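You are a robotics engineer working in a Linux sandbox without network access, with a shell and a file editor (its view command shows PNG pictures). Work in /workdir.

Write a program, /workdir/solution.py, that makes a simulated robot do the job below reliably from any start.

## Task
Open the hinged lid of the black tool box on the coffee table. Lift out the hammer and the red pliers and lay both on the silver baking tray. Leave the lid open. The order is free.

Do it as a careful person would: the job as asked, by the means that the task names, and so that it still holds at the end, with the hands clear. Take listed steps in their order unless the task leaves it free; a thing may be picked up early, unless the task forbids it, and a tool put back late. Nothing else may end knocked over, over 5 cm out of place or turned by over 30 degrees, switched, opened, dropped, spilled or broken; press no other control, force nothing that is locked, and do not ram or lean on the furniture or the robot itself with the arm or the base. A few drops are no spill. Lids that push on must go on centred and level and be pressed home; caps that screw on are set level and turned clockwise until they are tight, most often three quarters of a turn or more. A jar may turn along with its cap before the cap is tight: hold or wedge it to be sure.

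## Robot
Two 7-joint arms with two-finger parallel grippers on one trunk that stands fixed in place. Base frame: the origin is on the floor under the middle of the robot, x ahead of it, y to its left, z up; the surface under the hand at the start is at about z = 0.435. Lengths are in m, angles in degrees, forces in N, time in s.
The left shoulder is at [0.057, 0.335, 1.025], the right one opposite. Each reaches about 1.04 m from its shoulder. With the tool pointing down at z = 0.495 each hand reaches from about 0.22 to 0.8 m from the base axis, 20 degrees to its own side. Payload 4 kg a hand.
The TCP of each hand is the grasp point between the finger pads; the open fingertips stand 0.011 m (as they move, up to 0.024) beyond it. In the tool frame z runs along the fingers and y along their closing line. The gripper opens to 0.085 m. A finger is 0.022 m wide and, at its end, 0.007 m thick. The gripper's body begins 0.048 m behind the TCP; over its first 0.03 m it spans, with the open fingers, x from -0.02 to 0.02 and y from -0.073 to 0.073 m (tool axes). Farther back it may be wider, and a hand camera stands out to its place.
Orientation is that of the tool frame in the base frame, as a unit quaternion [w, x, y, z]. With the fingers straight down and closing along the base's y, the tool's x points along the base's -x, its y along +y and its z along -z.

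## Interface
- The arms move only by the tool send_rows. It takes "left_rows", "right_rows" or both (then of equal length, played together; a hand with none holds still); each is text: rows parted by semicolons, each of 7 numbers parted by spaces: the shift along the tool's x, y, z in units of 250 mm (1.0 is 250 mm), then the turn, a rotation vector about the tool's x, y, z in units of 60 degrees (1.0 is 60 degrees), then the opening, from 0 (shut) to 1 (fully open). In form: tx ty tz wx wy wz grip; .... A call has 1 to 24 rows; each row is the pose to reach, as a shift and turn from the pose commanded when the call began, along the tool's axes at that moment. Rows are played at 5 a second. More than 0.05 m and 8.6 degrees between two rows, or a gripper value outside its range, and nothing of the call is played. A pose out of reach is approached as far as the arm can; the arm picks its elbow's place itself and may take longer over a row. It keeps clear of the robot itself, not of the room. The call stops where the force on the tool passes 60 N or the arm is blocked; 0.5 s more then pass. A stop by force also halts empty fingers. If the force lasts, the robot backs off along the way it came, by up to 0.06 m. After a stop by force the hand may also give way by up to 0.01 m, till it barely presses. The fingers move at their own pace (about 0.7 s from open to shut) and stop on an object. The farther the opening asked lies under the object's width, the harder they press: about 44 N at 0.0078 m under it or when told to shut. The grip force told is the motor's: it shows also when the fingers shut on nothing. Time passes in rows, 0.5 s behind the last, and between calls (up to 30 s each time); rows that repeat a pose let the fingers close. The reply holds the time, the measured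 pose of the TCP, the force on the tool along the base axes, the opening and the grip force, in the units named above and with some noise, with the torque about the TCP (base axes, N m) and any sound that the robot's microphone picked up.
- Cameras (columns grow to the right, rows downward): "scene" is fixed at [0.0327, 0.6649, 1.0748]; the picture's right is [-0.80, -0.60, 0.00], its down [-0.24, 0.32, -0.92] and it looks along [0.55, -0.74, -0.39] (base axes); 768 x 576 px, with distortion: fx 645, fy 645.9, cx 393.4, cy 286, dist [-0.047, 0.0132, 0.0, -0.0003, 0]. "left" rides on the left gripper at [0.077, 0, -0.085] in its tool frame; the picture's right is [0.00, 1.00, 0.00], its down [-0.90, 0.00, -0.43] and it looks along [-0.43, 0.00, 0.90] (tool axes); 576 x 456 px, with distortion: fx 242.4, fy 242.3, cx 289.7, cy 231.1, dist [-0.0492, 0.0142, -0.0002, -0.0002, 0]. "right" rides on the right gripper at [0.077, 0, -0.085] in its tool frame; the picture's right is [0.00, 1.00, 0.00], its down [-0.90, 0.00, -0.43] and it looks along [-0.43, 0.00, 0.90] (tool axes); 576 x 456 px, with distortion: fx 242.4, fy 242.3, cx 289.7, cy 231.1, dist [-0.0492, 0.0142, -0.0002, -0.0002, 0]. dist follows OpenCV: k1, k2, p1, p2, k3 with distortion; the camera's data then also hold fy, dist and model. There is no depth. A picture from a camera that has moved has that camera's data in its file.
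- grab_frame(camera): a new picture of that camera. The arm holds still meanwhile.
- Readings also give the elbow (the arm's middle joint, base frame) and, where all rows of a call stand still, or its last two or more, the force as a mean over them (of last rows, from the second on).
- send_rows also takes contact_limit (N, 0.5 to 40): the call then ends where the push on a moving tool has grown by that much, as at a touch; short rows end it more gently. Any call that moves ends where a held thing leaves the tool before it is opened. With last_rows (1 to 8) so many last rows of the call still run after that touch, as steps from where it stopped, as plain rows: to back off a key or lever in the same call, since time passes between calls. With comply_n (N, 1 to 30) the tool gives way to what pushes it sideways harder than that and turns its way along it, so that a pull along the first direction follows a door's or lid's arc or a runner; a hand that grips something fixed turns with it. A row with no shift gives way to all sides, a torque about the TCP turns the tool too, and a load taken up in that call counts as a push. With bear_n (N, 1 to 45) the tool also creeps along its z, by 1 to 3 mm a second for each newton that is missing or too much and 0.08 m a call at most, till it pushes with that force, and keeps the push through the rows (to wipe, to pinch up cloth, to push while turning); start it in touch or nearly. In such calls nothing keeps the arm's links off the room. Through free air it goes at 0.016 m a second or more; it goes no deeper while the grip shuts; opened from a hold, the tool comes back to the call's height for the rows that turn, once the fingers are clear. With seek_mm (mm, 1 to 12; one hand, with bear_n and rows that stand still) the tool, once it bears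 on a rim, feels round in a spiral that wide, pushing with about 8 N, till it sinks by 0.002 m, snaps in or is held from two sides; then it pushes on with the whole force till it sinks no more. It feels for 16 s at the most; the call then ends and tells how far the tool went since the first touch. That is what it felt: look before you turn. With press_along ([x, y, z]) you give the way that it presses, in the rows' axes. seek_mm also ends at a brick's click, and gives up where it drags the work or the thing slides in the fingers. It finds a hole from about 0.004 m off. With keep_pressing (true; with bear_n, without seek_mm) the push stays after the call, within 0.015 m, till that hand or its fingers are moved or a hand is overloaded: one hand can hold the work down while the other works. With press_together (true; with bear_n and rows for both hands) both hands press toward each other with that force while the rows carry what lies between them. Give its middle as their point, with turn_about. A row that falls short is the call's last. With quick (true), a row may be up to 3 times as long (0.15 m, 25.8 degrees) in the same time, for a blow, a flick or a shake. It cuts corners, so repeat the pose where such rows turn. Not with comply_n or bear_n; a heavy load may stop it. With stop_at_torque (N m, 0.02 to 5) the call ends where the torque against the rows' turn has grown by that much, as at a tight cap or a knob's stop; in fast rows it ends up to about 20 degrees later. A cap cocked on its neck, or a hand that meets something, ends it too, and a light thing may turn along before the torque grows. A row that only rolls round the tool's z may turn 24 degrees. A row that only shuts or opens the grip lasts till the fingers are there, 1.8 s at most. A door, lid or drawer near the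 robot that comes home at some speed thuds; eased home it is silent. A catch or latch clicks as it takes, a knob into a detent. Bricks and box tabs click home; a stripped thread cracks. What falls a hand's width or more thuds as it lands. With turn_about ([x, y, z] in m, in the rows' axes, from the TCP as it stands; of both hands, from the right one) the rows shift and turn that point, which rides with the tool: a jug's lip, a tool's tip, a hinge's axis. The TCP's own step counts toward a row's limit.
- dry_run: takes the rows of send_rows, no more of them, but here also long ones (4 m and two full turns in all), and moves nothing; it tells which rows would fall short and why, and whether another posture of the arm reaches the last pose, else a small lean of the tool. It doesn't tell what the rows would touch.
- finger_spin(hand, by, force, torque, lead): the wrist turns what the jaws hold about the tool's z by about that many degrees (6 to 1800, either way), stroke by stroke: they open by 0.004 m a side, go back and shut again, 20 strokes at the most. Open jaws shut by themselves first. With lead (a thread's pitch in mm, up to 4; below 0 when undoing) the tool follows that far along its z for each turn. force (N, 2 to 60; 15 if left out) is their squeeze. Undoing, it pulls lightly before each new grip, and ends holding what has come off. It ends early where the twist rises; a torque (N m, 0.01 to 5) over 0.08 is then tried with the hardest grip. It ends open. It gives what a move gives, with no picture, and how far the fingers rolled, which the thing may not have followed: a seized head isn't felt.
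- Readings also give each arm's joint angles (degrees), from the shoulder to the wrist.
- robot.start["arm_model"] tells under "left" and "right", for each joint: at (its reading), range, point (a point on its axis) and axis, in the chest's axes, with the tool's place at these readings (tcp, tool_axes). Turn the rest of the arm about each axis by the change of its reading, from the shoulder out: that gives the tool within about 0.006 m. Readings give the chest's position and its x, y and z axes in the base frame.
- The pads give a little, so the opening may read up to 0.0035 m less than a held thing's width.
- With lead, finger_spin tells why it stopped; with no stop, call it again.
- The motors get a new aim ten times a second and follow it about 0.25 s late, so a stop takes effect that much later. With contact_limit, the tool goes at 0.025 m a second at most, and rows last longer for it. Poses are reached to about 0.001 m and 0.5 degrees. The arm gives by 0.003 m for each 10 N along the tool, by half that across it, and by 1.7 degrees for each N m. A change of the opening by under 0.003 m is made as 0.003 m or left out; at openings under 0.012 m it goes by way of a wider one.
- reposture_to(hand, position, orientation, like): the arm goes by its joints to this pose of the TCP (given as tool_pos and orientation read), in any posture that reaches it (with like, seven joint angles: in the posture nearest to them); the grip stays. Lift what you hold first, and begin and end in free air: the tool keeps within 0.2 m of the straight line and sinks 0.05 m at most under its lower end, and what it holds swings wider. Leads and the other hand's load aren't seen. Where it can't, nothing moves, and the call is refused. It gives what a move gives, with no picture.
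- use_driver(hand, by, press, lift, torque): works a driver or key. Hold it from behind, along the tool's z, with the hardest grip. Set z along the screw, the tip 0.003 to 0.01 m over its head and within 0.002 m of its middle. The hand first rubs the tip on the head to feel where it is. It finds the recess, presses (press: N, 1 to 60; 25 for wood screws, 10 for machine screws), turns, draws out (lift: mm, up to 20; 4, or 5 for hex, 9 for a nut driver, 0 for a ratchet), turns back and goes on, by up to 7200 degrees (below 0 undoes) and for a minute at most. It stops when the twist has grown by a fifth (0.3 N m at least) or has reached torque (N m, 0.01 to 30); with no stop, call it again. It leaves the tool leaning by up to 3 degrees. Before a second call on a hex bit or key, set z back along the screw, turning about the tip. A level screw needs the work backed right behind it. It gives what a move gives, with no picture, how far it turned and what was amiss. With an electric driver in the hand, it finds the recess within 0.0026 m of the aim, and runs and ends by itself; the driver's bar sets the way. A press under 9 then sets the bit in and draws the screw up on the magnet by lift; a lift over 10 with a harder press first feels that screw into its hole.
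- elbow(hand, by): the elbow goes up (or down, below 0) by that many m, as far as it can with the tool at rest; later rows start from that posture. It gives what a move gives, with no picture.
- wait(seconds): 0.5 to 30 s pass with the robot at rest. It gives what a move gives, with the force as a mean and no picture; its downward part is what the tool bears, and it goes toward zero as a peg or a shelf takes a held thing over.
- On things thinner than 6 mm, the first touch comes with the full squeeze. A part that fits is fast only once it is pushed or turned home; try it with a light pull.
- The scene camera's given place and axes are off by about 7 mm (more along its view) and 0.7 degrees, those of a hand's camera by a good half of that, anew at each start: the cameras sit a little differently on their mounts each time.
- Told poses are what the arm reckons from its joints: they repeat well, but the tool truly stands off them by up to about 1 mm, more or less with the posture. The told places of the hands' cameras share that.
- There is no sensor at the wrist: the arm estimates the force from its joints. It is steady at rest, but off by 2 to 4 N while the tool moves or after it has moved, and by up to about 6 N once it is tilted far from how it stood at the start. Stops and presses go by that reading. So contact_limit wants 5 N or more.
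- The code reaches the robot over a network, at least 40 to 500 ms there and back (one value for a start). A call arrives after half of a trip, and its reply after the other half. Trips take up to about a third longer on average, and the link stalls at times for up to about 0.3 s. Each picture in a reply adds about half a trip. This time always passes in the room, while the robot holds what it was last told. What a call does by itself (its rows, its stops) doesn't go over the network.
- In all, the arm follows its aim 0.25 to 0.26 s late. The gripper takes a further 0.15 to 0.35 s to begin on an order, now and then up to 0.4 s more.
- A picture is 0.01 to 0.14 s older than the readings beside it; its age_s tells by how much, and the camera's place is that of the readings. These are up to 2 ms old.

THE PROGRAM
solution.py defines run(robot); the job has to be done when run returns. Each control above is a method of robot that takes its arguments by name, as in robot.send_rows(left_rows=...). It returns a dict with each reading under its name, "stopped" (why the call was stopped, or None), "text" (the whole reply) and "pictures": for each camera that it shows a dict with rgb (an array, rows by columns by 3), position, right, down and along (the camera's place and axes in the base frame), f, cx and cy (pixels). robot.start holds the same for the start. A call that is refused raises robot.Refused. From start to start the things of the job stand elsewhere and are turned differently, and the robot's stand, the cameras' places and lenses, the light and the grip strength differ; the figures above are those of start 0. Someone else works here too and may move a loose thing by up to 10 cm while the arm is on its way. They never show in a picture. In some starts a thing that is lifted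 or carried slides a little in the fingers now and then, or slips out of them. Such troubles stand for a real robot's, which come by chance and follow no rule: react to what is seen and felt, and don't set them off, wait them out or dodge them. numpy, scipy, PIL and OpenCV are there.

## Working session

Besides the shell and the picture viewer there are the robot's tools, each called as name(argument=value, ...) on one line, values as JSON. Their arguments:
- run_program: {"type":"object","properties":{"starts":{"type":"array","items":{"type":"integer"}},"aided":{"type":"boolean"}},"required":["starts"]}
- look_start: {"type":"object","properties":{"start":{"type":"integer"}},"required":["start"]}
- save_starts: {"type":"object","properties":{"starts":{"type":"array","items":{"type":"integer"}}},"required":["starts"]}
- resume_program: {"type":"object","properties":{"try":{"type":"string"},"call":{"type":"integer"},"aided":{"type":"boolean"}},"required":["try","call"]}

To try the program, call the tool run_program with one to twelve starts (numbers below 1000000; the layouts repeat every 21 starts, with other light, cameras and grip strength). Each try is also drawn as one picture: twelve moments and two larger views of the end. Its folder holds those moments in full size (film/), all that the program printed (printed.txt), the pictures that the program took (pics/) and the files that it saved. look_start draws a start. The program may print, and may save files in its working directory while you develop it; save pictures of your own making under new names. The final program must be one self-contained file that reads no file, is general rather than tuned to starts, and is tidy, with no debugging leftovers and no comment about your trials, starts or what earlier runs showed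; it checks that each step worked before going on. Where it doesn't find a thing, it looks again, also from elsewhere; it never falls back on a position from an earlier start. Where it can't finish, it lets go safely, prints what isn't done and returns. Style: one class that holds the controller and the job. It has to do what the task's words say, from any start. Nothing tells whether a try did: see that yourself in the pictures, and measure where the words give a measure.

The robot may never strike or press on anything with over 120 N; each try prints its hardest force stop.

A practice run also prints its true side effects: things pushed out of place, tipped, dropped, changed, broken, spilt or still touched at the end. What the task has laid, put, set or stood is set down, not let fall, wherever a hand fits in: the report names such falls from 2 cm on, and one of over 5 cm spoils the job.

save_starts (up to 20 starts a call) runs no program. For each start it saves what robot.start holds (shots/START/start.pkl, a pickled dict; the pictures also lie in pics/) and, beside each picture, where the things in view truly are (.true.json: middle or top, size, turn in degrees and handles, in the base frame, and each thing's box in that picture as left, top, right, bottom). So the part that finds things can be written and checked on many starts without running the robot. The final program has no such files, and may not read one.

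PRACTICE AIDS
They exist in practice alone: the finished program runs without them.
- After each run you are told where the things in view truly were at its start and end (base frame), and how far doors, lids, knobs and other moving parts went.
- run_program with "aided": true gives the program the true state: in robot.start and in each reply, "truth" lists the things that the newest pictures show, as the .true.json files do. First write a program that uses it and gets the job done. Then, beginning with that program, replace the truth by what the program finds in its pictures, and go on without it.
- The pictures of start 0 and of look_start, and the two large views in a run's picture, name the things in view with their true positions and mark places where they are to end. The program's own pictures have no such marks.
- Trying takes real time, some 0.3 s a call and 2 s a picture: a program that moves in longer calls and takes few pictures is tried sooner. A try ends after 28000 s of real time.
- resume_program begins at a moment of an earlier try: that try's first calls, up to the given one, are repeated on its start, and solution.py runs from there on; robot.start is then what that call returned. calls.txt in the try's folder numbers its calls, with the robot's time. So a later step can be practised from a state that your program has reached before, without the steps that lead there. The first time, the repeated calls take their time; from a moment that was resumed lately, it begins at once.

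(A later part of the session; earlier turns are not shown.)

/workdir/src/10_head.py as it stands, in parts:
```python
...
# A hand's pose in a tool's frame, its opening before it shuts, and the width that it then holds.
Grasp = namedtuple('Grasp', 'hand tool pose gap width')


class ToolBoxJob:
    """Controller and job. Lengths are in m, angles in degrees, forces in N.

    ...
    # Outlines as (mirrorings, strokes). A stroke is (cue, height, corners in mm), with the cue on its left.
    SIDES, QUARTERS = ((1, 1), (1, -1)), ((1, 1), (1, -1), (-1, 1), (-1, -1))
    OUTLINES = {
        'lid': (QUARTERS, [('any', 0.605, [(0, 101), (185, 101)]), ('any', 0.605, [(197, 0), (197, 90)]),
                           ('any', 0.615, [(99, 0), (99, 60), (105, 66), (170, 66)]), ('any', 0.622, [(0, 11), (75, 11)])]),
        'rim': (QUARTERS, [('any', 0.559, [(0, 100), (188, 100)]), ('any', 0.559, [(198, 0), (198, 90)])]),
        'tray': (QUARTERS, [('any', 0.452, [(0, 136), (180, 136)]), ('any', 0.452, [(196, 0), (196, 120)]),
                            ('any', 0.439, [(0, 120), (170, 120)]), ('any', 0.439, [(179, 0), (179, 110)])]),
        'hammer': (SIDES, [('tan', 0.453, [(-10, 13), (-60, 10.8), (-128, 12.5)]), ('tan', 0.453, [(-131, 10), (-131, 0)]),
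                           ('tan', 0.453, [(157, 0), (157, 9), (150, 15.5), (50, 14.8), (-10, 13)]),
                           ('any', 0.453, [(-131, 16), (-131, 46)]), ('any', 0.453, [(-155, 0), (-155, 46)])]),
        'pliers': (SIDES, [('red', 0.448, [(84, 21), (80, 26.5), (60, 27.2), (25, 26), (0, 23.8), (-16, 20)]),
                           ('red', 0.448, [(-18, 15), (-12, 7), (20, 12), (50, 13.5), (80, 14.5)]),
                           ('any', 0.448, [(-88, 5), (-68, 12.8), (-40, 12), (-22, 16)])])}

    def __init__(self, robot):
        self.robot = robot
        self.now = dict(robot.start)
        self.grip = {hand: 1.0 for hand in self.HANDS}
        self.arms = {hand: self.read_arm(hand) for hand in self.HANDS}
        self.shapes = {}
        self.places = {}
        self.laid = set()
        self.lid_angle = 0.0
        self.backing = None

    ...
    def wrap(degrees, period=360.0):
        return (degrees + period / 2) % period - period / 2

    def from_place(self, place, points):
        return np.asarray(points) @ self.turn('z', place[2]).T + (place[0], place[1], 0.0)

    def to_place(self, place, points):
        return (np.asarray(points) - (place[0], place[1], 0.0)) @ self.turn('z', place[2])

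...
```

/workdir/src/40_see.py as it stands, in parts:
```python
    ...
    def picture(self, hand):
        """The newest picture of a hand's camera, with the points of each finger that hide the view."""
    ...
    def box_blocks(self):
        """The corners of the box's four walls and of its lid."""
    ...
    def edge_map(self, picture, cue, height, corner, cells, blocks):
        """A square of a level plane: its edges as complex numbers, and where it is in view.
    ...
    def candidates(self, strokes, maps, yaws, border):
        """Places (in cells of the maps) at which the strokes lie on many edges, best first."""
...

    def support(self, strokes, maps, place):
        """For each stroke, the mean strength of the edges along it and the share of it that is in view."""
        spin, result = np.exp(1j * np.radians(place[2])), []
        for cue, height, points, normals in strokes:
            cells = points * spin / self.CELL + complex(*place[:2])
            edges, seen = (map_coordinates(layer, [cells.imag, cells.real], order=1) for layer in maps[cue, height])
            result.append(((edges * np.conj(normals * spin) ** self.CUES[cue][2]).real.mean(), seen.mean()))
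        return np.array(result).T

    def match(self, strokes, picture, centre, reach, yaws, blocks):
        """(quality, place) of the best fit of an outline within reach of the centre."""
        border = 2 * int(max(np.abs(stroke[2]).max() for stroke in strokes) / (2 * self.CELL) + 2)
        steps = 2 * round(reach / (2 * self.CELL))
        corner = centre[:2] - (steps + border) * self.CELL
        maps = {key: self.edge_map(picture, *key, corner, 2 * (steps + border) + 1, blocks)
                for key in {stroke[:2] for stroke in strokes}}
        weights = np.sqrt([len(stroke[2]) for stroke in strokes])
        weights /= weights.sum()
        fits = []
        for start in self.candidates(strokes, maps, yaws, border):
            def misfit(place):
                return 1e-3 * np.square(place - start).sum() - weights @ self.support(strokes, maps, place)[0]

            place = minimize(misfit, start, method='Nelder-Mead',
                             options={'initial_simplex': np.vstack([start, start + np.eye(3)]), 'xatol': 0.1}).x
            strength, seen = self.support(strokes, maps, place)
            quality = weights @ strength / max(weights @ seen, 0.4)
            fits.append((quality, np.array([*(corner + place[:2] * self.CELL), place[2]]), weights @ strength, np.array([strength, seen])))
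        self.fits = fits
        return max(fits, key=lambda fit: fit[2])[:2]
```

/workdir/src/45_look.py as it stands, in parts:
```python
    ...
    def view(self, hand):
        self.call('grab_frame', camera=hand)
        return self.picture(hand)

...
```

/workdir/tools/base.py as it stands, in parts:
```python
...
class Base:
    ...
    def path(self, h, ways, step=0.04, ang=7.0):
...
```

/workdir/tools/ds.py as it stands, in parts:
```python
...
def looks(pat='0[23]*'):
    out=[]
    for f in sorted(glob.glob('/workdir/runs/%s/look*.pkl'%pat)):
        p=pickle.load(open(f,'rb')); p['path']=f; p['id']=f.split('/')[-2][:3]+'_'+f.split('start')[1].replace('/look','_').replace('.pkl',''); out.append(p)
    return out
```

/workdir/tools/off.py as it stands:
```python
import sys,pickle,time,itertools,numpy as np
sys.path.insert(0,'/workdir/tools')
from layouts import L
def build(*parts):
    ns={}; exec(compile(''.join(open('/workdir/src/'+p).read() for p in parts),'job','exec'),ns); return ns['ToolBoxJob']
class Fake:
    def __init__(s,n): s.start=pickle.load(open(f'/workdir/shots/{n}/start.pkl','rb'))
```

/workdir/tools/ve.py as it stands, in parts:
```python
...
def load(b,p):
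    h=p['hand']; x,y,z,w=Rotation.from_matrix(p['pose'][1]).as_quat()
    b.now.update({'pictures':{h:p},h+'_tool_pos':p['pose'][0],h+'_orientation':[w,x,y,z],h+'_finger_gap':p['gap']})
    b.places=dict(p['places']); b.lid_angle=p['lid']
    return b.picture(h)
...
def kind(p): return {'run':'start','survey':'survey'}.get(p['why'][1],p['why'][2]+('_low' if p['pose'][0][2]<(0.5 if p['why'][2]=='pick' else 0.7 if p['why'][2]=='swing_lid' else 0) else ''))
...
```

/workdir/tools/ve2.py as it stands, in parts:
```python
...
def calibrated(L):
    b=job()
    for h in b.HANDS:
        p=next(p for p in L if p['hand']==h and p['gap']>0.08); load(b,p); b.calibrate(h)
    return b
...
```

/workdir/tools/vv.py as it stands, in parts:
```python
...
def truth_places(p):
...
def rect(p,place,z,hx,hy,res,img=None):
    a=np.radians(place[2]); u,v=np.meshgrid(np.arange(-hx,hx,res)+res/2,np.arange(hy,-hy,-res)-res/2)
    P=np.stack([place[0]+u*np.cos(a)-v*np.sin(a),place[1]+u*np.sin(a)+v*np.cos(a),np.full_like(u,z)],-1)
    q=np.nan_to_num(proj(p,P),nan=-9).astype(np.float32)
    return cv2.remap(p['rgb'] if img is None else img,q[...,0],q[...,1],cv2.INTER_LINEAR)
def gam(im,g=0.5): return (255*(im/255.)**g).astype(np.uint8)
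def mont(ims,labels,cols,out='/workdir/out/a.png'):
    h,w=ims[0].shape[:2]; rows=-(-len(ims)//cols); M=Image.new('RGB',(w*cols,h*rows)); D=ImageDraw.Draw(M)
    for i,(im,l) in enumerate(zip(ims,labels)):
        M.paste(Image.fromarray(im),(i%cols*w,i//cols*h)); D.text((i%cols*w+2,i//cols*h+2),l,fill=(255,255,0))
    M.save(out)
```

```bash
cd /workdir && ls runs | tail -30; ls runs/030* | head -40; cat tools/res.py tools/mont.py; ls out | head -50
```

```text
023_start119
024_start119
025_start119
026_start119
027_start119
028_start106
028_start107
028_start109
028_start111
028_start112
028_start114
028_start118
028_start119
028_start120
028_start123
028_start125
028_start126
029_start118
030_start127
030_start129
030_start131
030_start134
030_start136
030_start137
030_start138
030_start139
030_start141
030_start142
030_start143
030_start145
runs/030_start127:
calls.txt
film
film.png
log.txt
look01.pkl
look03.pkl
look04.pkl
look05.pkl
look06.pkl
look07.pkl
look08.pkl
look09.pkl
look10.pkl
look11.pkl
look12.pkl
look13.pkl
look14.pkl
look15.pkl
look16.pkl
look17.pkl
look18.pkl
look19.pkl
look20.pkl
look21.pkl
look22.pkl
look23.pkl
look24.pkl
look25.pkl
pics
printed.txt
solution.py

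runs/030_start129:
calls.txt
film
film.png
log.txt
look01.pkl
look03.pkl


def resumed(robot, shot):
    import pickle
    class R:
        pass
    r = R(); r.start = pickle.load(open('/workdir/shots/%d/start.pkl' % shot, 'rb'))
    b = ToolBoxJob(r); b.robot = robot
    b.call('wait', seconds=0.5)
    for h in b.HANDS: b.grip[h] = min(1.0, b.gap(h) / 0.085)
    return b
import sys
from PIL import Image, ImageDraw
out=sys.argv[1]; cols=int(sys.argv[2]); w=int(sys.argv[3]); fs=sys.argv[4:]
h=int(w*0.79)
W=Image.new('RGB',(cols*w,((len(fs)+cols-1)//cols)*h))
for i,f in enumerate(fs):
    im=Image.open(f).convert('RGB'); s=min(w/im.width,h/im.height); im=im.resize((int(im.width*s),int(im.height*s)),Image.LANCZOS)
    ImageDraw.Draw(im).text((4,4),'/'.join(f.split('/')[-3:]),fill=(255,255,0))
    W.paste(im,((i%cols)*w,(i//cols)*h))
W.save(out,quality=92)
a.jpg
a.png
b.png
m0.jpg
m12.jpg
m18.jpg
m6.jpg
res_hammer_close.pkl
res_hammer_far.pkl
res_lid_close.pkl
res_lid_far.pkl
res_pliers_close.pkl
res_pliers_far.pkl
res_rim_close.pkl
res_rim_far.pkl
res_tray_close.pkl
res_tray_far.pkl
```

```bash
cd /workdir/tools && export OMP_NUM_THREADS=1 && cat > w1.py <<'E'
from ve import *
L=looks('030_start127')
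for p in L: print(p['id'],kind(p),p['hand'],p['asked'],p['pose'][0].round(2))
mont([cv2.resize(gam(p['rgb'],0.7),None,fx=0.55,fy=0.55,interpolation=cv2.INTER_AREA) for p in L],[p['id']+kind(p) for p in L],6)
E
python3 w1.py; cat ../runs/030_start127/log.txt | cut -c1-200
```

```text
030_127_01 start left ['box', 'tray'] [0.48 0.38 1.01]
030_127_03 survey right ['tray'] [ 0.36 -0.15  0.87]
030_127_04 survey left ['box'] [0.55 0.11 0.87]
030_127_05 touch_wall right ['box'] [ 0.5  -0.05  0.68]
030_127_06 touch_wall left ['box'] [0.54 0.27 0.65]
030_127_07 free_catch right ['box'] [ 0.5  -0.01  0.56]
030_127_08 survey left ['box'] [0.55 0.11 0.87]
030_127_09 swing_lid right ['box'] [0.54 0.11 0.77]
030_127_10 swing_lid_low right ['box'] [0.54 0.1  0.65]
030_127_11 survey left ['box'] [0.55 0.11 0.87]
030_127_12 survey left ['box', 'pliers', 'hammer'] [0.55 0.11 0.87]
030_127_13 pick left ['hammer'] [0.48 0.08 0.63]
030_127_14 pick_low left ['hammer'] [0.48 0.08 0.46]
030_127_15 carry left ['tray'] [ 0.29 -0.19  0.63]
030_127_16 survey left ['tray', 'pliers', 'hammer'] [ 0.36 -0.15  0.87]
030_127_17 survey left ['box', 'hammer', 'pliers'] [0.55 0.11 0.87]
030_127_18 pick left ['pliers'] [0.58 0.14 0.63]
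030_127_19 pick_low left ['pliers'] [0.58 0.14 0.47]
030_127_20 carry left ['box'] [0.58 0.1  0.5 ]
030_127_21 survey left ['box', 'hammer', 'pliers'] [0.55 0.11 0.87]
030_127_22 pick left ['pliers'] [0.58 0.11 0.63]
030_127_23 pick_low left ['pliers'] [0.58 0.11 0.46]
030_127_24 carry left ['tray'] [ 0.32 -0.16  0.63]
030_127_25 survey left ['tray', 'hammer', 'pliers'] [ 0.36 -0.15  0.87]
0.0 spot box [0.572 0.111 0.   ] 0.0
0.0 spot tray [ 0.384 -0.149 -2.   ] (0, [0.435, 0.453])
0.0 choose right 0.14 0.11 [8.0, 24.0, -30.0, 118.0, 17.0, 42.0, 131.0]
3.9 spot tray [ 0.384 -0.149 -2.   ] (0, [0.435, 0.453])
3.9 choose left 0.39 0.16 [7.0, 44.0, -30.0, 82.0, 23.0, 61.0, 138.0]
3.9 choose right 0.28 0.0 [-73.0, 39.0, -75.0, 99.0, -141.0, -73.0, -11.0]
32.0 spot box [0.572 0.11  0.   ] 0.0
33.2 choose right 0.25 0.15 [-4.0, 41.0, -30.0, 102.0, -27.0, 32.0, 94.0]
33.2 choose left 0.29 0.0 [-73.0, 39.0, -75.0, 100.0, -141.0, -73.0, -11.0]
53.7 spot box [0.572 0.11  0.   ] 0.0
53.7 stayed box [0. 0. 0.]
65.0 choose left 1.2 -0.27 [-63.0, 81.0, -75.0, 104.0, -162.0, -36.0, -78.0]
71.8 spot box [0.572 0.11  0.   ] 0.0
71.8 stayed box [0. 0. 0.]
81.9 spot box [0.572 0.11  0.   ] 0.0
81.9 stayed box [0. 0. 0.]
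84.6 pry left [0.5456, 0.2123, 0.5322] F [-5.3, 24.9, 1.2] T [0.92, -0.36, -0.92] gap 0.0863 [-56.5, 119.8, -64.5, 79.2, -140.0, -35.4, -60.2] [[-70.5, 85.6, 520.6], [19.6, 88.9, 552.2]] 
90.1 pry left [0.5422, 0.207, 0.5449] F [-1.9, 29.4, -1.0] T [1.5, 0.04, -0.73] gap 0.0861 [-64.5, 124.5, -62.0, 87.4, -140.6, -23.8, -36.3] [[-66.3, 80.5, 517.5], [5.6, 83.2, 580.2]] 
101.1 choose left 0.23 0.06 [7.0, 44.0, -30.0, 82.0, 23.0, 61.0, 138.0]
101.1 choose right 0.25 0.0 [-73.0, 39.0, -75.0, 99.0, -141.0, -73.0, -11.0]
120.5 spot box [ 0.574  0.108 -1.   ] 0.0
122.6 choose right 0.55 0.06 [26.0, 56.0, -45.0, 66.0, -131.0, -67.0, -74.0]
122.6 choose left 0.29 0.0 [-73.0, 39.0, -75.0, 100.0, -141.0, -73.0, -11.0]
142.9 spot box [ 0.574  0.108 -1.   ] 0.0
142.9 stayed box [0. 0. 0.]
148.0 spot box [ 0.574  0.108 -1.   ] 0.0
148.0 stayed box [0. 0. 0.]
150.3 bar right [0.5444, 0.1051, 0.6461] F [0.3, 0.5, -0.3] T [-0.16, -0.32, -0.28] gap 0.0221 
152.7 bar up right [0.5437, 0.0943, 0.6573] F [0.1, 1.8, -3.4] T [-0.03, -0.19, -0.29] gap 0.0221 [ 0.3  0.5 -0.3] 9.093450459545135 
162.1 swung right [0.5406, -0.1015, 0.6477] F [0.4, -1.0, -11.7] T [-0.99, 0.47, 0.12] gap 0.0221 101.79670105360317 
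167.8 choose left 0.36 0.22 [8.0, 44.0, -30.0, 81.0, 23.0, 61.0, 138.0]
167.8 choose right 0.2 0.0 [-20.0, 18.0, 10.0, 101.0, -4.0, 61.0, -148.0]
186.1 spot box [ 0.574  0.105 -1.   ] 105.0
186.1 choose left 0.0 0.0 [8.0, 44.0, -30.0, 81.0, 23.0, 61.0, 138.0]
188.5 spot box [ 0.574  0.105 -1.   ] 105.0
188.5 spot pliers [ 0.5738  0.164  -1.    ] (1, [0.437, 0.456])
188.5 spot hammer [ 0.574  0.08  -1.   ] (0, [0.439, 0.47])
188.5 choose left 1.01 0.8 [8.0, 32.0, -30.0, 106.0, 23.0, 35.0, -50.0]
203.8 spot hammer [ 0.574  0.08  -1.   ] (0, [0.439, 0.47])
203.8 stayed hammer [0. 0. 0.]
214.0 at hammer left [0.4767, 0.0843, 0.4649] F [0.1, 1.9, 2.8] T [-0.24, -0.16, -0.09] gap 0.0484 [ 0.001  -0.0004 -0.0011] stopped in row 6 (left hand): the force on the tool changed by as much
214.0 spot hammer [ 0.574  0.08  -1.   ] (0, [0.439, 0.47])
214.0 stayed hammer [0. 0. 0.]
216.2 shut left [0.4765, 0.0843, 0.466] F [-1.4, 1.2, 5.4] T [-0.17, -0.22, -0.1] gap 0.0247 39.6 
231.9 spot tray [ 0.384 -0.149 -2.   ] (0, [0.435, 0.453])
231.9 stayed tray [0. 0. 0.]
242.4 down left [0.2837, -0.1876, 0.4658] F [-0.5, 0.7, 1.0] T [0.01, -0.19, -0.09] gap 0.0247 [-0.0005 -0.     -0.0002] stopped in row 10 (left hand): the force on the tool changed by as muc
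243.9 carried left [0.2838, -0.1878, 0.4658] F [-1.1, 0.0, 2.7] T [0.01, -0.34, -0.02] gap 0.0476 True 
250.2 choose left 0.2 0.04 [42.0, 47.0, -30.0, 74.0, 24.0, 65.0, 105.0]
262.5 spot tray [ 0.384 -0.149 -2.   ] (0, [0.435, 0.453])
262.5 spot pliers [ 0.5738  0.164  -1.    ] (1, [0.437, 0.456])
262.5 spot hammer [ 0.381 -0.193 -2.   ] (0, [0.439, 0.47])
262.5 choose left 0.19 0.16 [8.0, 44.0, -30.0, 81.0, 23.0, 61.0, 138.0]
266.6 spot box [ 0.574  0.105 -1.   ] 105.0
266.6 spot pliers [ 0.5738  0.164  -1.    ] (1, [0.437, 0.456])
266.6 choose left 2.81 2.27 [13.0, 44.0, -30.0, 84.0, 45.0, 63.0, 130.0]
283.2 spot pliers [ 0.5738  0.164  -1.    ] (1, [0.437, 0.456])
283.2 stayed pliers [0. 0. 0.]
294.2 at pliers left [0.5769, 0.1406, 0.4675] F [-2.4, 2.3, 6.3] T [-0.51, -0.13, -0.19] gap 0.0276 [-0.      0.0002 -0.0016] 
294.2 spot pliers [ 0.5738  0.164  -1.    ] (1, [0.437, 0.456])
294.2 stayed pliers [0. 0. 0.]
296.0 shut left [0.5762, 0.1418, 0.4668] F [-1.9, 2.8, 3.2] T [-0.38, -0.47, -0.19] gap 0.0164 39.8 
300.1 spot box [ 0.574  0.105 -1.   ] 105.0
300.1 stayed box [0. 0. 0.]
305.2 down left [0.5776, 0.1034, 0.4668] F [-2.0, 1.4, 1.7] T [-0.35, -0.3, 0.11] gap 0.0164 [ 0.0001 -0.     -0.0023] stopped in row 12 (left hand): the force on the tool changed by as muc
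306.5 carried left [0.5783, 0.1033, 0.4675] F [0.3, 1.3, 2.3] T [-0.31, -0.32, 0.09] gap 0.0276 True 
312.2 choose left 0.03 0.01 [8.0, 44.0, -30.0, 81.0, 23.0, 61.0, 138.0]
316.3 spot box [ 0.574  0.105 -1.   ] 105.0
316.3 spot pliers [0.576 0.126 0.   ] (1, [0.437, 0.456])
316.3 choose left 1.56 1.52 [7.0, 42.0, -30.0, 86.0, 30.0, 51.0, 140.0]
324.0 spot pliers [0.576 0.126 0.   ] (1, [0.437, 0.456])
324.0 stayed pliers [0. 0. 0.]
334.3 at pliers left [0.5803, 0.1097, 0.4646] F [-2.1, -0.2, 2.3] T [-0.09, -0.45, -0.05] gap 0.0281 [0.     0.0007 0.0003] stopped in row 6 (left hand): the force on the tool changed by as much
334.3 spot pliers [0.5762 0.127  1.    ] (1, [0.437, 0.456])
334.3 stayed pliers [2.e-04 1.e-03 1.e+00]
336.1 shut left [0.5807, 0.1097, 0.4648] F [-1.5, -0.3, 1.9] T [-0.16, -0.49, -0.08] gap 0.0169 39.2 
351.4 spot tray [ 0.384 -0.149 -2.   ] (0, [0.435, 0.453])
351.4 stayed tray [0. 0. 0.]
362.4 down left [0.3203, -0.1034, 0.4651] F [0.7, 0.2, 0.8] T [-0.21, -0.03, 0.19] gap 0.0169 [0.0005 0.0004 0.0008] stopped in row 10 (left hand): the force on the tool changed by as muc
363.7 carried left [0.3204, -0.1035, 0.4653] F [0.3, 0.8, 2.4] T [-0.31, -0.1, 0.16] gap 0.0276 True 
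370.4 choose left 0.07 0.06 [42.0, 47.0, -30.0, 74.0, 24.0, 65.0, 105.0]
373.9 spot tray [ 0.384 -0.149 -2.   ] (0, [0.435, 0.453])
373.9 spot hammer [ 0.381 -0.193 -2.   ] (0, [0.439, 0.47])
373.9 spot pliers [ 0.3178 -0.087  -1.    ] (1, [0.437, 0.456])
373.9 choose left 0.29 0.0 [-73.0, 39.0, -75.0, 100.0, -141.0, -73.0, -11.0]
```

View /workdir/out/a.png

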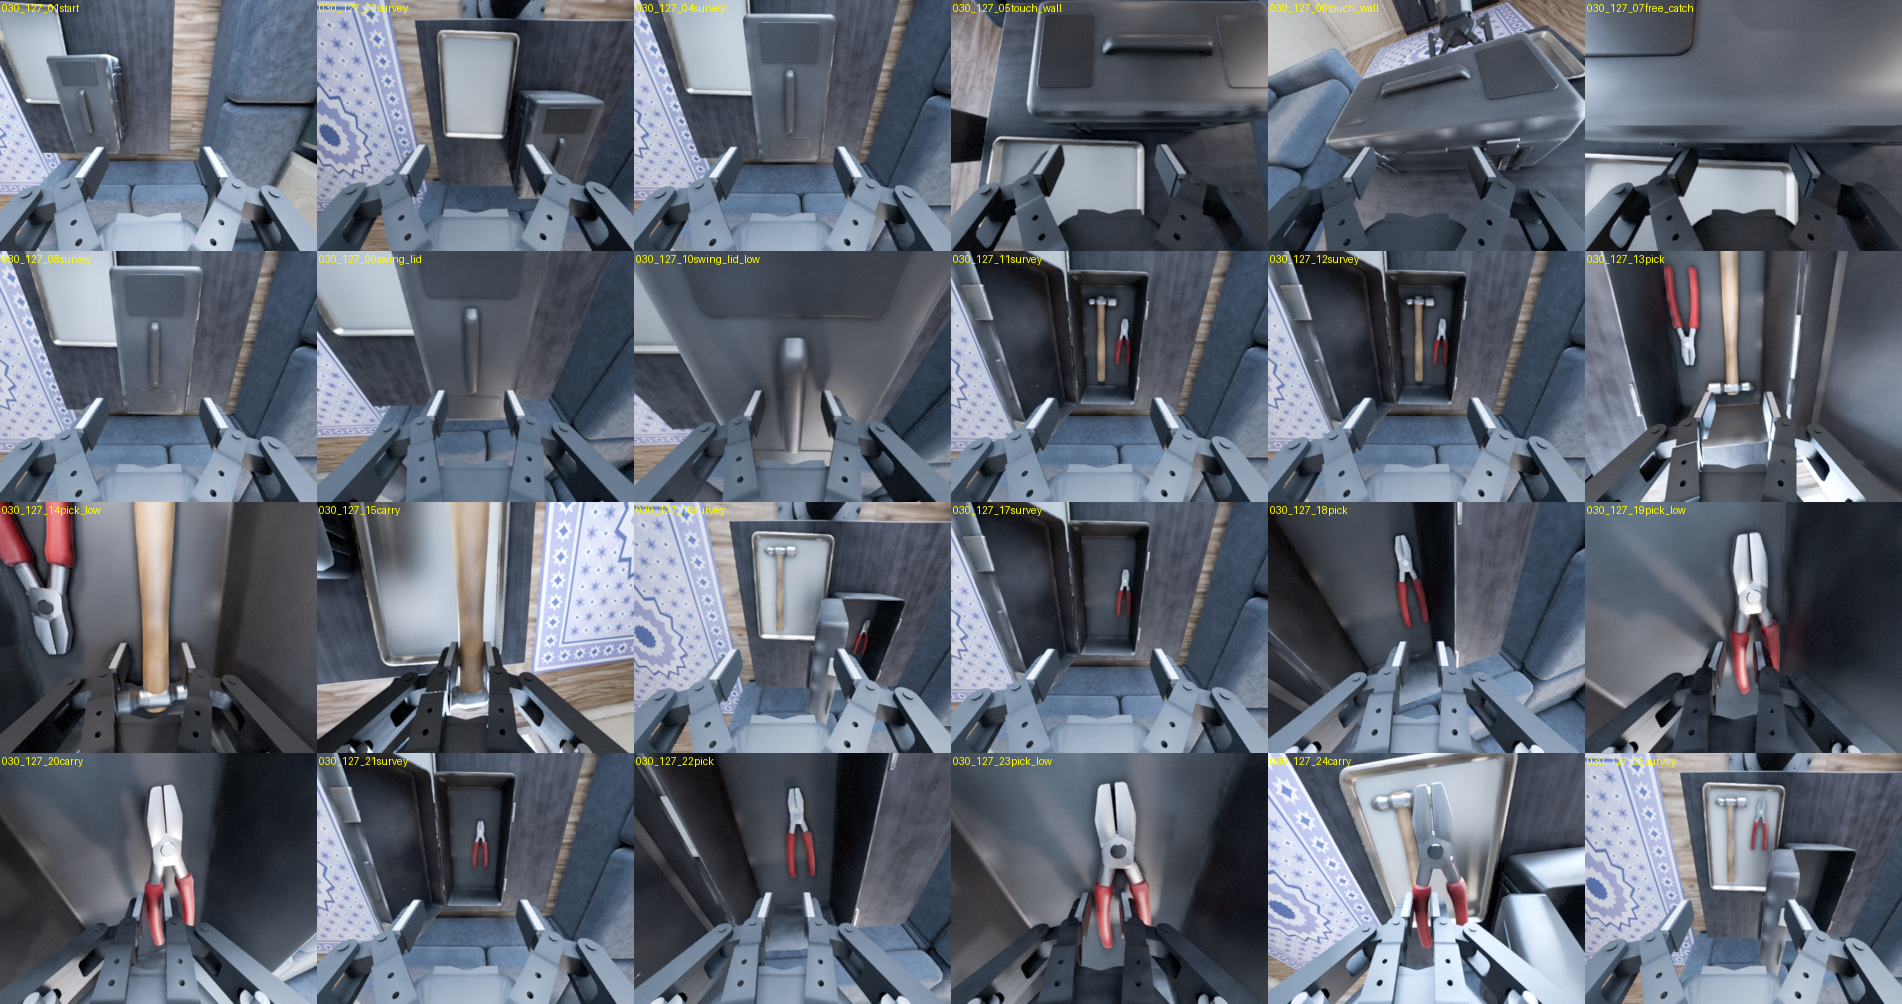

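```bash
cd /workdir/tools && export OMP_NUM_THREADS=1 && cat > w2.py <<'E'
from ve2 import *
ims=[];lab=[]
for run in ('030_start127','030_start131','030_start136','030_start139','028_start109','028_start123'):
    L=looks(run); b=calibrated(L)
    P=[p for p in L if 'hammer' in p['asked'] and kind(p) in('survey','pick') and 'hammer' in truth_places(p)]
    for p in (P[0],P[1],P[-1]):
        pic=load(b,p); T=truth_places(p)
        im=gam(rect(pic,T['hammer'],0.456,0.19,0.07,0.0006),0.7)
        for x in range(-180,181,20): cv2.line(im,(int((x+190)/0.6),0),(int((x+190)/0.6),8),(0,255,0))
        for y in range(-60,61,20): cv2.line(im,(0,int((70-y)/0.6)),(8,int((70-y)/0.6)),(0,255,0))
        ims.append(im); lab.append(p['id']+kind(p))
mont(ims,lab,3)
E
python3 w2.py
```

```text
(no output)
```

View /workdir/out/a.png

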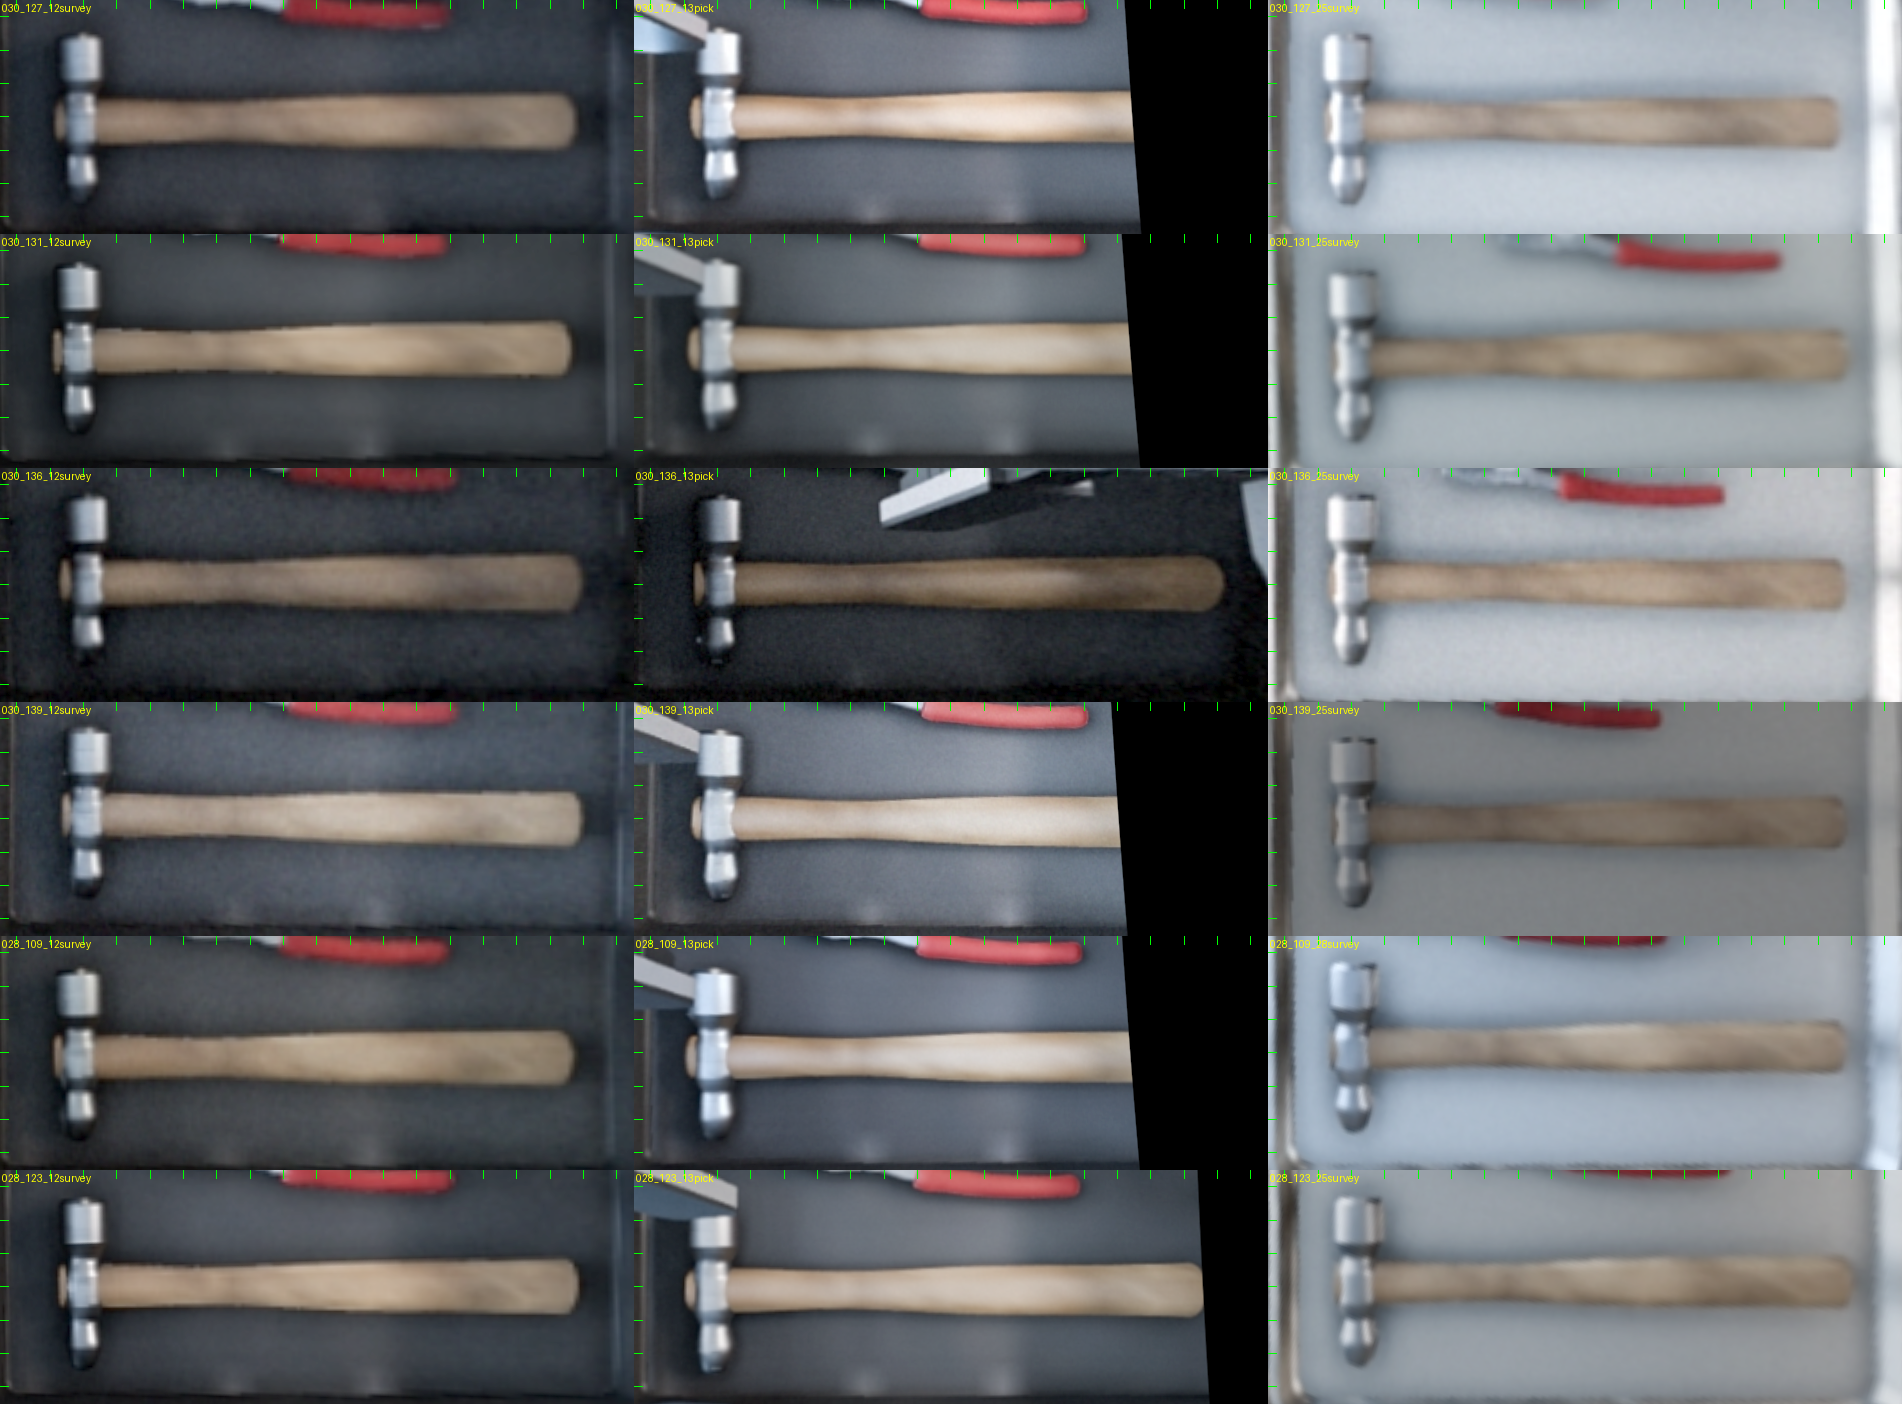

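```bash
cd /workdir && cp -r src src_ctx4 && python3 - <<'E'
import re
p='src/10_head.py'; s=open(p).read()
old=s[s.index("        'hammer': (SIDES, [("):s.index("        'pliers': (SIDES, [(")]
new="""        'hammer': (SIDES, [('tan', 0.453, [(-10, 13.5), (-55, 11.8), (-128, 12.8)]), ('tan', 0.453, [(150, 15.5), (50, 14.8), (-10, 13.5)]),
                           ('tan', 0.453, [(-131, 10), (-131, 0)]), ('tan', 0.453, [(157, 0), (155, 11)]),
                           ('any', 0.456, [(-132, 24), (-132, 44)]), ('any', 0.456, [(-152, 24), (-152, 44)]),
                           ('any', 0.456, [(-149, 20), (-135, 20)]), ('any', 0.456, [(-149, 49), (-135, 49)])]),
"""
s=s.replace(old,new)
s=s.replace("""Grasp = namedtuple('Grasp', 'hand tool pose gap width')
""","""Grasp = namedtuple('Grasp', 'hand tool pose gap width')
# How well an outline lies on a picture's edges: its rank among others, the strength of all of its strokes
# and of the weaker half of them, and the share of it that is in view.
Fit = namedtuple('Fit', 'rank strength weakest seen place spread')
""")
s=s.replace("        self.lid_angle = 0.0\n","        self.doubted = {}\n        self.lid_angle = 0.0\n        self.spread = 0.0\n")
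open(p,'w').write(s)

p='src/40_see.py'; s=open(p).read()
s=s[:s.index("    def support(")]+'''    def support(self, strokes, maps, place):
        """For each stroke, the mean strength of the edges along it and the share of it that is in view."""
        spin, result = np.exp(1j * np.radians(place[2])), []
        for cue, height, points, normals in strokes:
            cells = points * spin / self.CELL + complex(*place[:2])
            edges, seen = (map_coordinates(layer, [cells.imag, cells.real], order=1) for layer in maps[cue, height])
            result.append(((edges * np.conj(normals * spin) ** self.CUES[cue][2]).real.mean(), seen.mean()))
        return np.array(result).T

    def refined(self, strokes, maps, start):
        """The best place near the start, after the first four figures of its Fit."""
        weights = np.sqrt([len(stroke[2]) for stroke in strokes])
        weights /= weights.sum()

        def misfit(place):
            return 1e-3 * np.square(place - start).sum() - weights @ self.support(strokes, maps, place)[0]

        place = minimize(misfit, start, method='Nelder-Mead',
                         options={'initial_simplex': np.vstack([start, start + np.eye(3)]), 'xatol': 0.1, 'fatol': 1e-3}).x
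        strengths, shares = self.support(strokes, maps, place)
        self.detail.append(np.array([strengths, shares]))
        total, seen = weights @ strengths, weights @ shares
        visible = np.sort(strengths[shares > 0.3] / shares[shares > 0.3])
        weakest = visible[:len(visible) // 2].mean() if len(visible) > 1 else 0.0
        return total / np.sqrt(max(seen, 0.4)), total / max(seen, 0.4), weakest, seen, place

    def fits(self, shape, picture, centre, reach, yaws, spreads=(0.0,)):
        """The fits of an outline within reach of the centre, at the yaws."""
        variants = {spread: self.strokes(shape, spread) for spread in spreads}
        strokes = sum(variants.values(), [])
        border = 2 * int(max(np.abs(stroke[2]).max() for stroke in strokes) / (2 * self.CELL) + 2)
        steps = 2 * round(reach / (2 * self.CELL))
        corner = centre[:2] - (steps + border) * self.CELL
        blocks = picture['fingers'] + (self.box_blocks() if 'box' in self.places and shape not in ('lid', 'rim') else [])
        maps = {key: self.edge_map(picture, *key, corner, 2 * (steps + border) + 1, blocks)
                for key in {stroke[:2] for stroke in strokes}}
        found = []
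        self.detail = []
        for spread, strokes in variants.items():
            for start in self.candidates(strokes, maps, yaws, border):
                *figures, (column, row, yaw) = self.refined(strokes, maps, start)
                found.append(Fit(*figures, np.array([*(corner + (column * self.CELL, row * self.CELL)), yaw]), spread))
        return found
'''
open(p,'w').write(s)
E
cd tools && cat > x1.py <<'E'
from ve import *
from ve2 import calibrated
import multiprocessing as mp,sys,os
def truthful(b,p,shape):
    name={'lid':'box','rim':'box'}.get(shape,shape); T=truth_places(p)
    if 'pliers' in T: T['pliers'][:2]=b.from_place(T['pliers'],(0,0.0025,0))[:2]
    if 'box' in T: b.places['box']=T['box']; b.lid_angle=105. if T.get('lid',105)>60 else 0.
    tr=T.get(name)
    if shape=='lid' and T.get('lid',105)>60 or shape=='rim' and T.get('lid',105)<60: tr=None
    if name in b.BODY and tr is not None and T[name+'_z'][1]>0.49: tr=None
    return name,tr
def aim_of(pic):
    ray=pic['pose'][1]@(-0.22,0,1.); return pic['position']+ray*(0.5-pic['position'][2])/ray[2]
def one(b,p,shape,rng=None):
    pic=load(b,p); name,tr=truthful(b,p,shape); t=time.time(); off=None
    spreads=range(0,16,3) if shape=='pliers' else (0.,)
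    if p['why'][1]=='stayed':
        if tr is None: return None
        c=tr.copy()
        if rng is not None:
            off=np.r_[rng.uniform(0.025,0.09)*np.array([np.cos(a:=rng.uniform(0,7)),np.sin(a)]),rng.choice([0,1])*rng.uniform(-30,30)]; c=c+off
        F=b.fits(shape,pic,c,0.012,c[2]+np.arange(-4,5,2),spreads if rng is None else (0.,))
    elif shape=='rim':
        if 'box' not in b.places: return None
        F=b.fits(shape,pic,b.places['box'],0.12,b.places['box'][2]+np.arange(-60,61,2))
    elif name in b.BODY: F=b.fits(shape,pic,aim_of(pic),0.2,range(-180,180,3),spreads)
    else: F=b.fits(shape,pic,aim_of(pic),0.3,range(-90,90,2))
    t=time.time()-t
    def err(pl): return None if tr is None else np.r_[b.to_place(tr,(*pl[:2],0))[:2]*1000,b.wrap(pl[2]-tr[2],360 if name in b.BODY else 180)]
    return dict(id=p['id'],kind=kind(p),hand=p['hand'],shape=shape,t=t,truth=tr,off=off,far=None if tr is None else np.linalg.norm(tr[:2]-aim_of(pic)[:2]),
                fits=sorted([dict(f._asdict(),err=err(f.place),detail=d) for f,d in zip(F,b.detail)],key=lambda f:-f['rank']))
def run(a):
    d,shapes,kinds=a
    L=looks(os.path.basename(d)); out=[]; rng=np.random.default_rng(1)
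    if len({p['hand'] for p in L if p['gap']>0.08})<2: return []
    b=calibrated(L); last={}
    for p in L:
        k=kind(p)
        if k=='start' or kinds=='close' and p['why'][1]!='stayed' or kinds=='far' and p['why'][1]=='stayed': continue
        for n in (p['asked'] if kinds=='close' else set(p['asked'])|{'box','tray'}):
            if k in('free_catch','swing_lid_low') or k=='carry' and n=='box': continue
            for shape in {'box':('lid','rim')}.get(n,(n,)):
                if shape not in shapes: continue
                if k=='survey':
                    key=(shape,p['hand'],str(np.round(p['pose'][0],2)),str(np.round(truth_places(p).get(n,0),2)),truth_places(p).get('lid',0)>60)
                    if key in last: continue
                    last[key]=1
                out.append(one(b,p,shape))
                if p['why'][1]=='stayed': out+=[one(b,p,shape,rng) for _ in range(3)]
    return [r for r in out if r]
if __name__=='__main__':
    shapes=sys.argv[1].split(','); kinds=sys.argv[2]
    D=sorted(glob.glob('/workdir/runs/028_*')+glob.glob('/workdir/runs/030_*'))
    with mp.Pool(2) as P: R=sum(P.map(run,[(d,shapes,kinds) for d in D],1),[])
    for s in shapes: pickle.dump([r for r in R if r['shape']==s],open('/workdir/out/x_%s_%s.pkl'%(s,kinds),'wb'))
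E
cat > x2.py <<'E'
import pickle,sys,numpy as np
np.set_printoptions(precision=2,suppress=True,linewidth=220)
def good(e): return e is not None and np.hypot(*e[:2])<15 and abs(e[2])<6
def false(e): return e is None or np.hypot(*e[:2])>25 or abs(e[2])>20
r2=lambda x:round(float(x),2)
for s in sys.argv[1].split(','):
  R=pickle.load(open('/workdir/out/x_%s_%s.pkl'%(s,sys.argv[2]),'rb'))
  grp=lambda r:(r['kind'],r['hand'] if r['kind']=='touch_wall' else ('abs' if r['far'] is None else 'near' if r['far']<(0.17 if s in('hammer','pliers') else 0.08) else 'far') if r['kind']=='survey' else '')
  for k in sorted({grp(r) for r in R}):
    S=[r for r in R if grp(r)==k and r['off'] is None]; G=[r for r in S if good(r['fits'][0]['err'])]
    print('==',s,k,'n',len(S),'top good',len(G),'t %.1f'%np.mean([r['t'] for r in S]))
    if G:
        E=np.array([r['fits'][0]['err'] for r in G]); print('   err mean',E.mean(0),'sd',E.std(0),'max',np.abs(E).max(0))
        for m in('rank','strength','weakest','seen'):
            t=sorted((r2(r['fits'][0][m]),r['id']) for r in G); print('   true',m,t[:3],'med',t[len(t)//2][0])
        M=sorted((r2(r['fits'][0]['rank']-max([f['rank'] for f in r['fits'] if false(f['err'])],default=0)),r['id']) for r in G); print('   margin',M[:4])
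    if k[1] not in('abs','far'):
      for r in [r for r in S if not good(r['fits'][0]['err'])][:6]: print('   BAD',r['id'],[r2(r['fits'][0][m]) for m in('rank','strength','weakest','seen')],r['fits'][0]['err'],[[r2(f[m]) for m in('rank','strength','weakest','seen')] for f in r['fits'] if good(f['err'])][:1])
    F=[(r['fits'][0],r['id']) for r in R if grp(r)==k and false(r['fits'][0]['err'])]
    if F:
        for m in('rank','strength','weakest'):
            print('   false',len(F),m,[(r2(f[m]),r2(f['seen']),i) for f,i in sorted(F,key=lambda f:-f[0][m])[:4]],np.percentile([f[m] for f,_ in F],[50,80,90]))
E
export OMP_NUM_THREADS=1; time python3 x1.py hammer far && python3 x2.py hammer far
```

```text
== hammer ('survey', 'abs') n 18 top good 0 t 0.8
   false 18 rank [(0.36, 1.0, '028_106_16'), (0.3, 0.49, '028_125_17'), (0.28, 0.79, '030_136_21'), (0.28, 0.52, '030_136_17')] [0.27 0.28 0.28]
   false 18 strength [(0.43, 0.49, '028_125_17'), (0.38, 0.52, '030_136_17'), (0.36, 0.55, '028_114_17'), (0.36, 1.0, '028_106_16')] [0.31 0.35 0.37]
   false 18 weakest [(0.27, 0.49, '028_125_17'), (0.17, 0.55, '028_114_17'), (0.15, 0.6, '028_106_17'), (0.15, 0.63, '028_107_17')] [0.05 0.14 0.16]
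== hammer ('survey', 'far') n 16 top good 0 t 0.8
   false 16 rank [(0.32, 0.62, '028_109_17'), (0.31, 0.64, '030_134_17'), (0.31, 0.54, '030_139_17'), (0.3, 0.68, '028_123_17')] [0.28 0.3  0.31]
   false 16 strength [(0.42, 0.54, '030_139_17'), (0.41, 0.62, '028_109_17'), (0.39, 0.58, '030_138_17'), (0.39, 0.64, '030_134_17')] [0.35 0.39 0.4 ]
   false 16 weakest [(0.18, 0.64, '028_112_17'), (0.17, 0.63, '030_143_27'), (0.17, 0.64, '030_134_17'), (0.17, 0.68, '028_123_17')] [0.09 0.17 0.17]
== hammer ('survey', 'near') n 63 top good 63 t 0.8
   err mean [ 1.44 -0.46 -0.27] sd [2.31 1.85 0.81] max [6.04 4.08 2.13]
   true rank [(0.52, '028_112_16'), (0.52, '028_112_28'), (0.55, '030_129_16')] med 0.66
   true strength [(0.52, '028_112_16'), (0.52, '028_112_28'), (0.55, '030_129_16')] med 0.66
   true weakest [(0.13, '028_112_16'), (0.13, '028_119_23'), (0.15, '028_112_28')] med 0.39
   true seen [(1.0, '028_106_12'), (1.0, '028_107_12'), (1.0, '028_107_16')] med 1.0
   margin [(0.08, '028_112_16'), (0.08, '028_119_23'), (0.09, '030_127_16'), (0.1, '028_112_12')]
real	0m43.699s
user	1m22.358s
sys	0m1.983s
```

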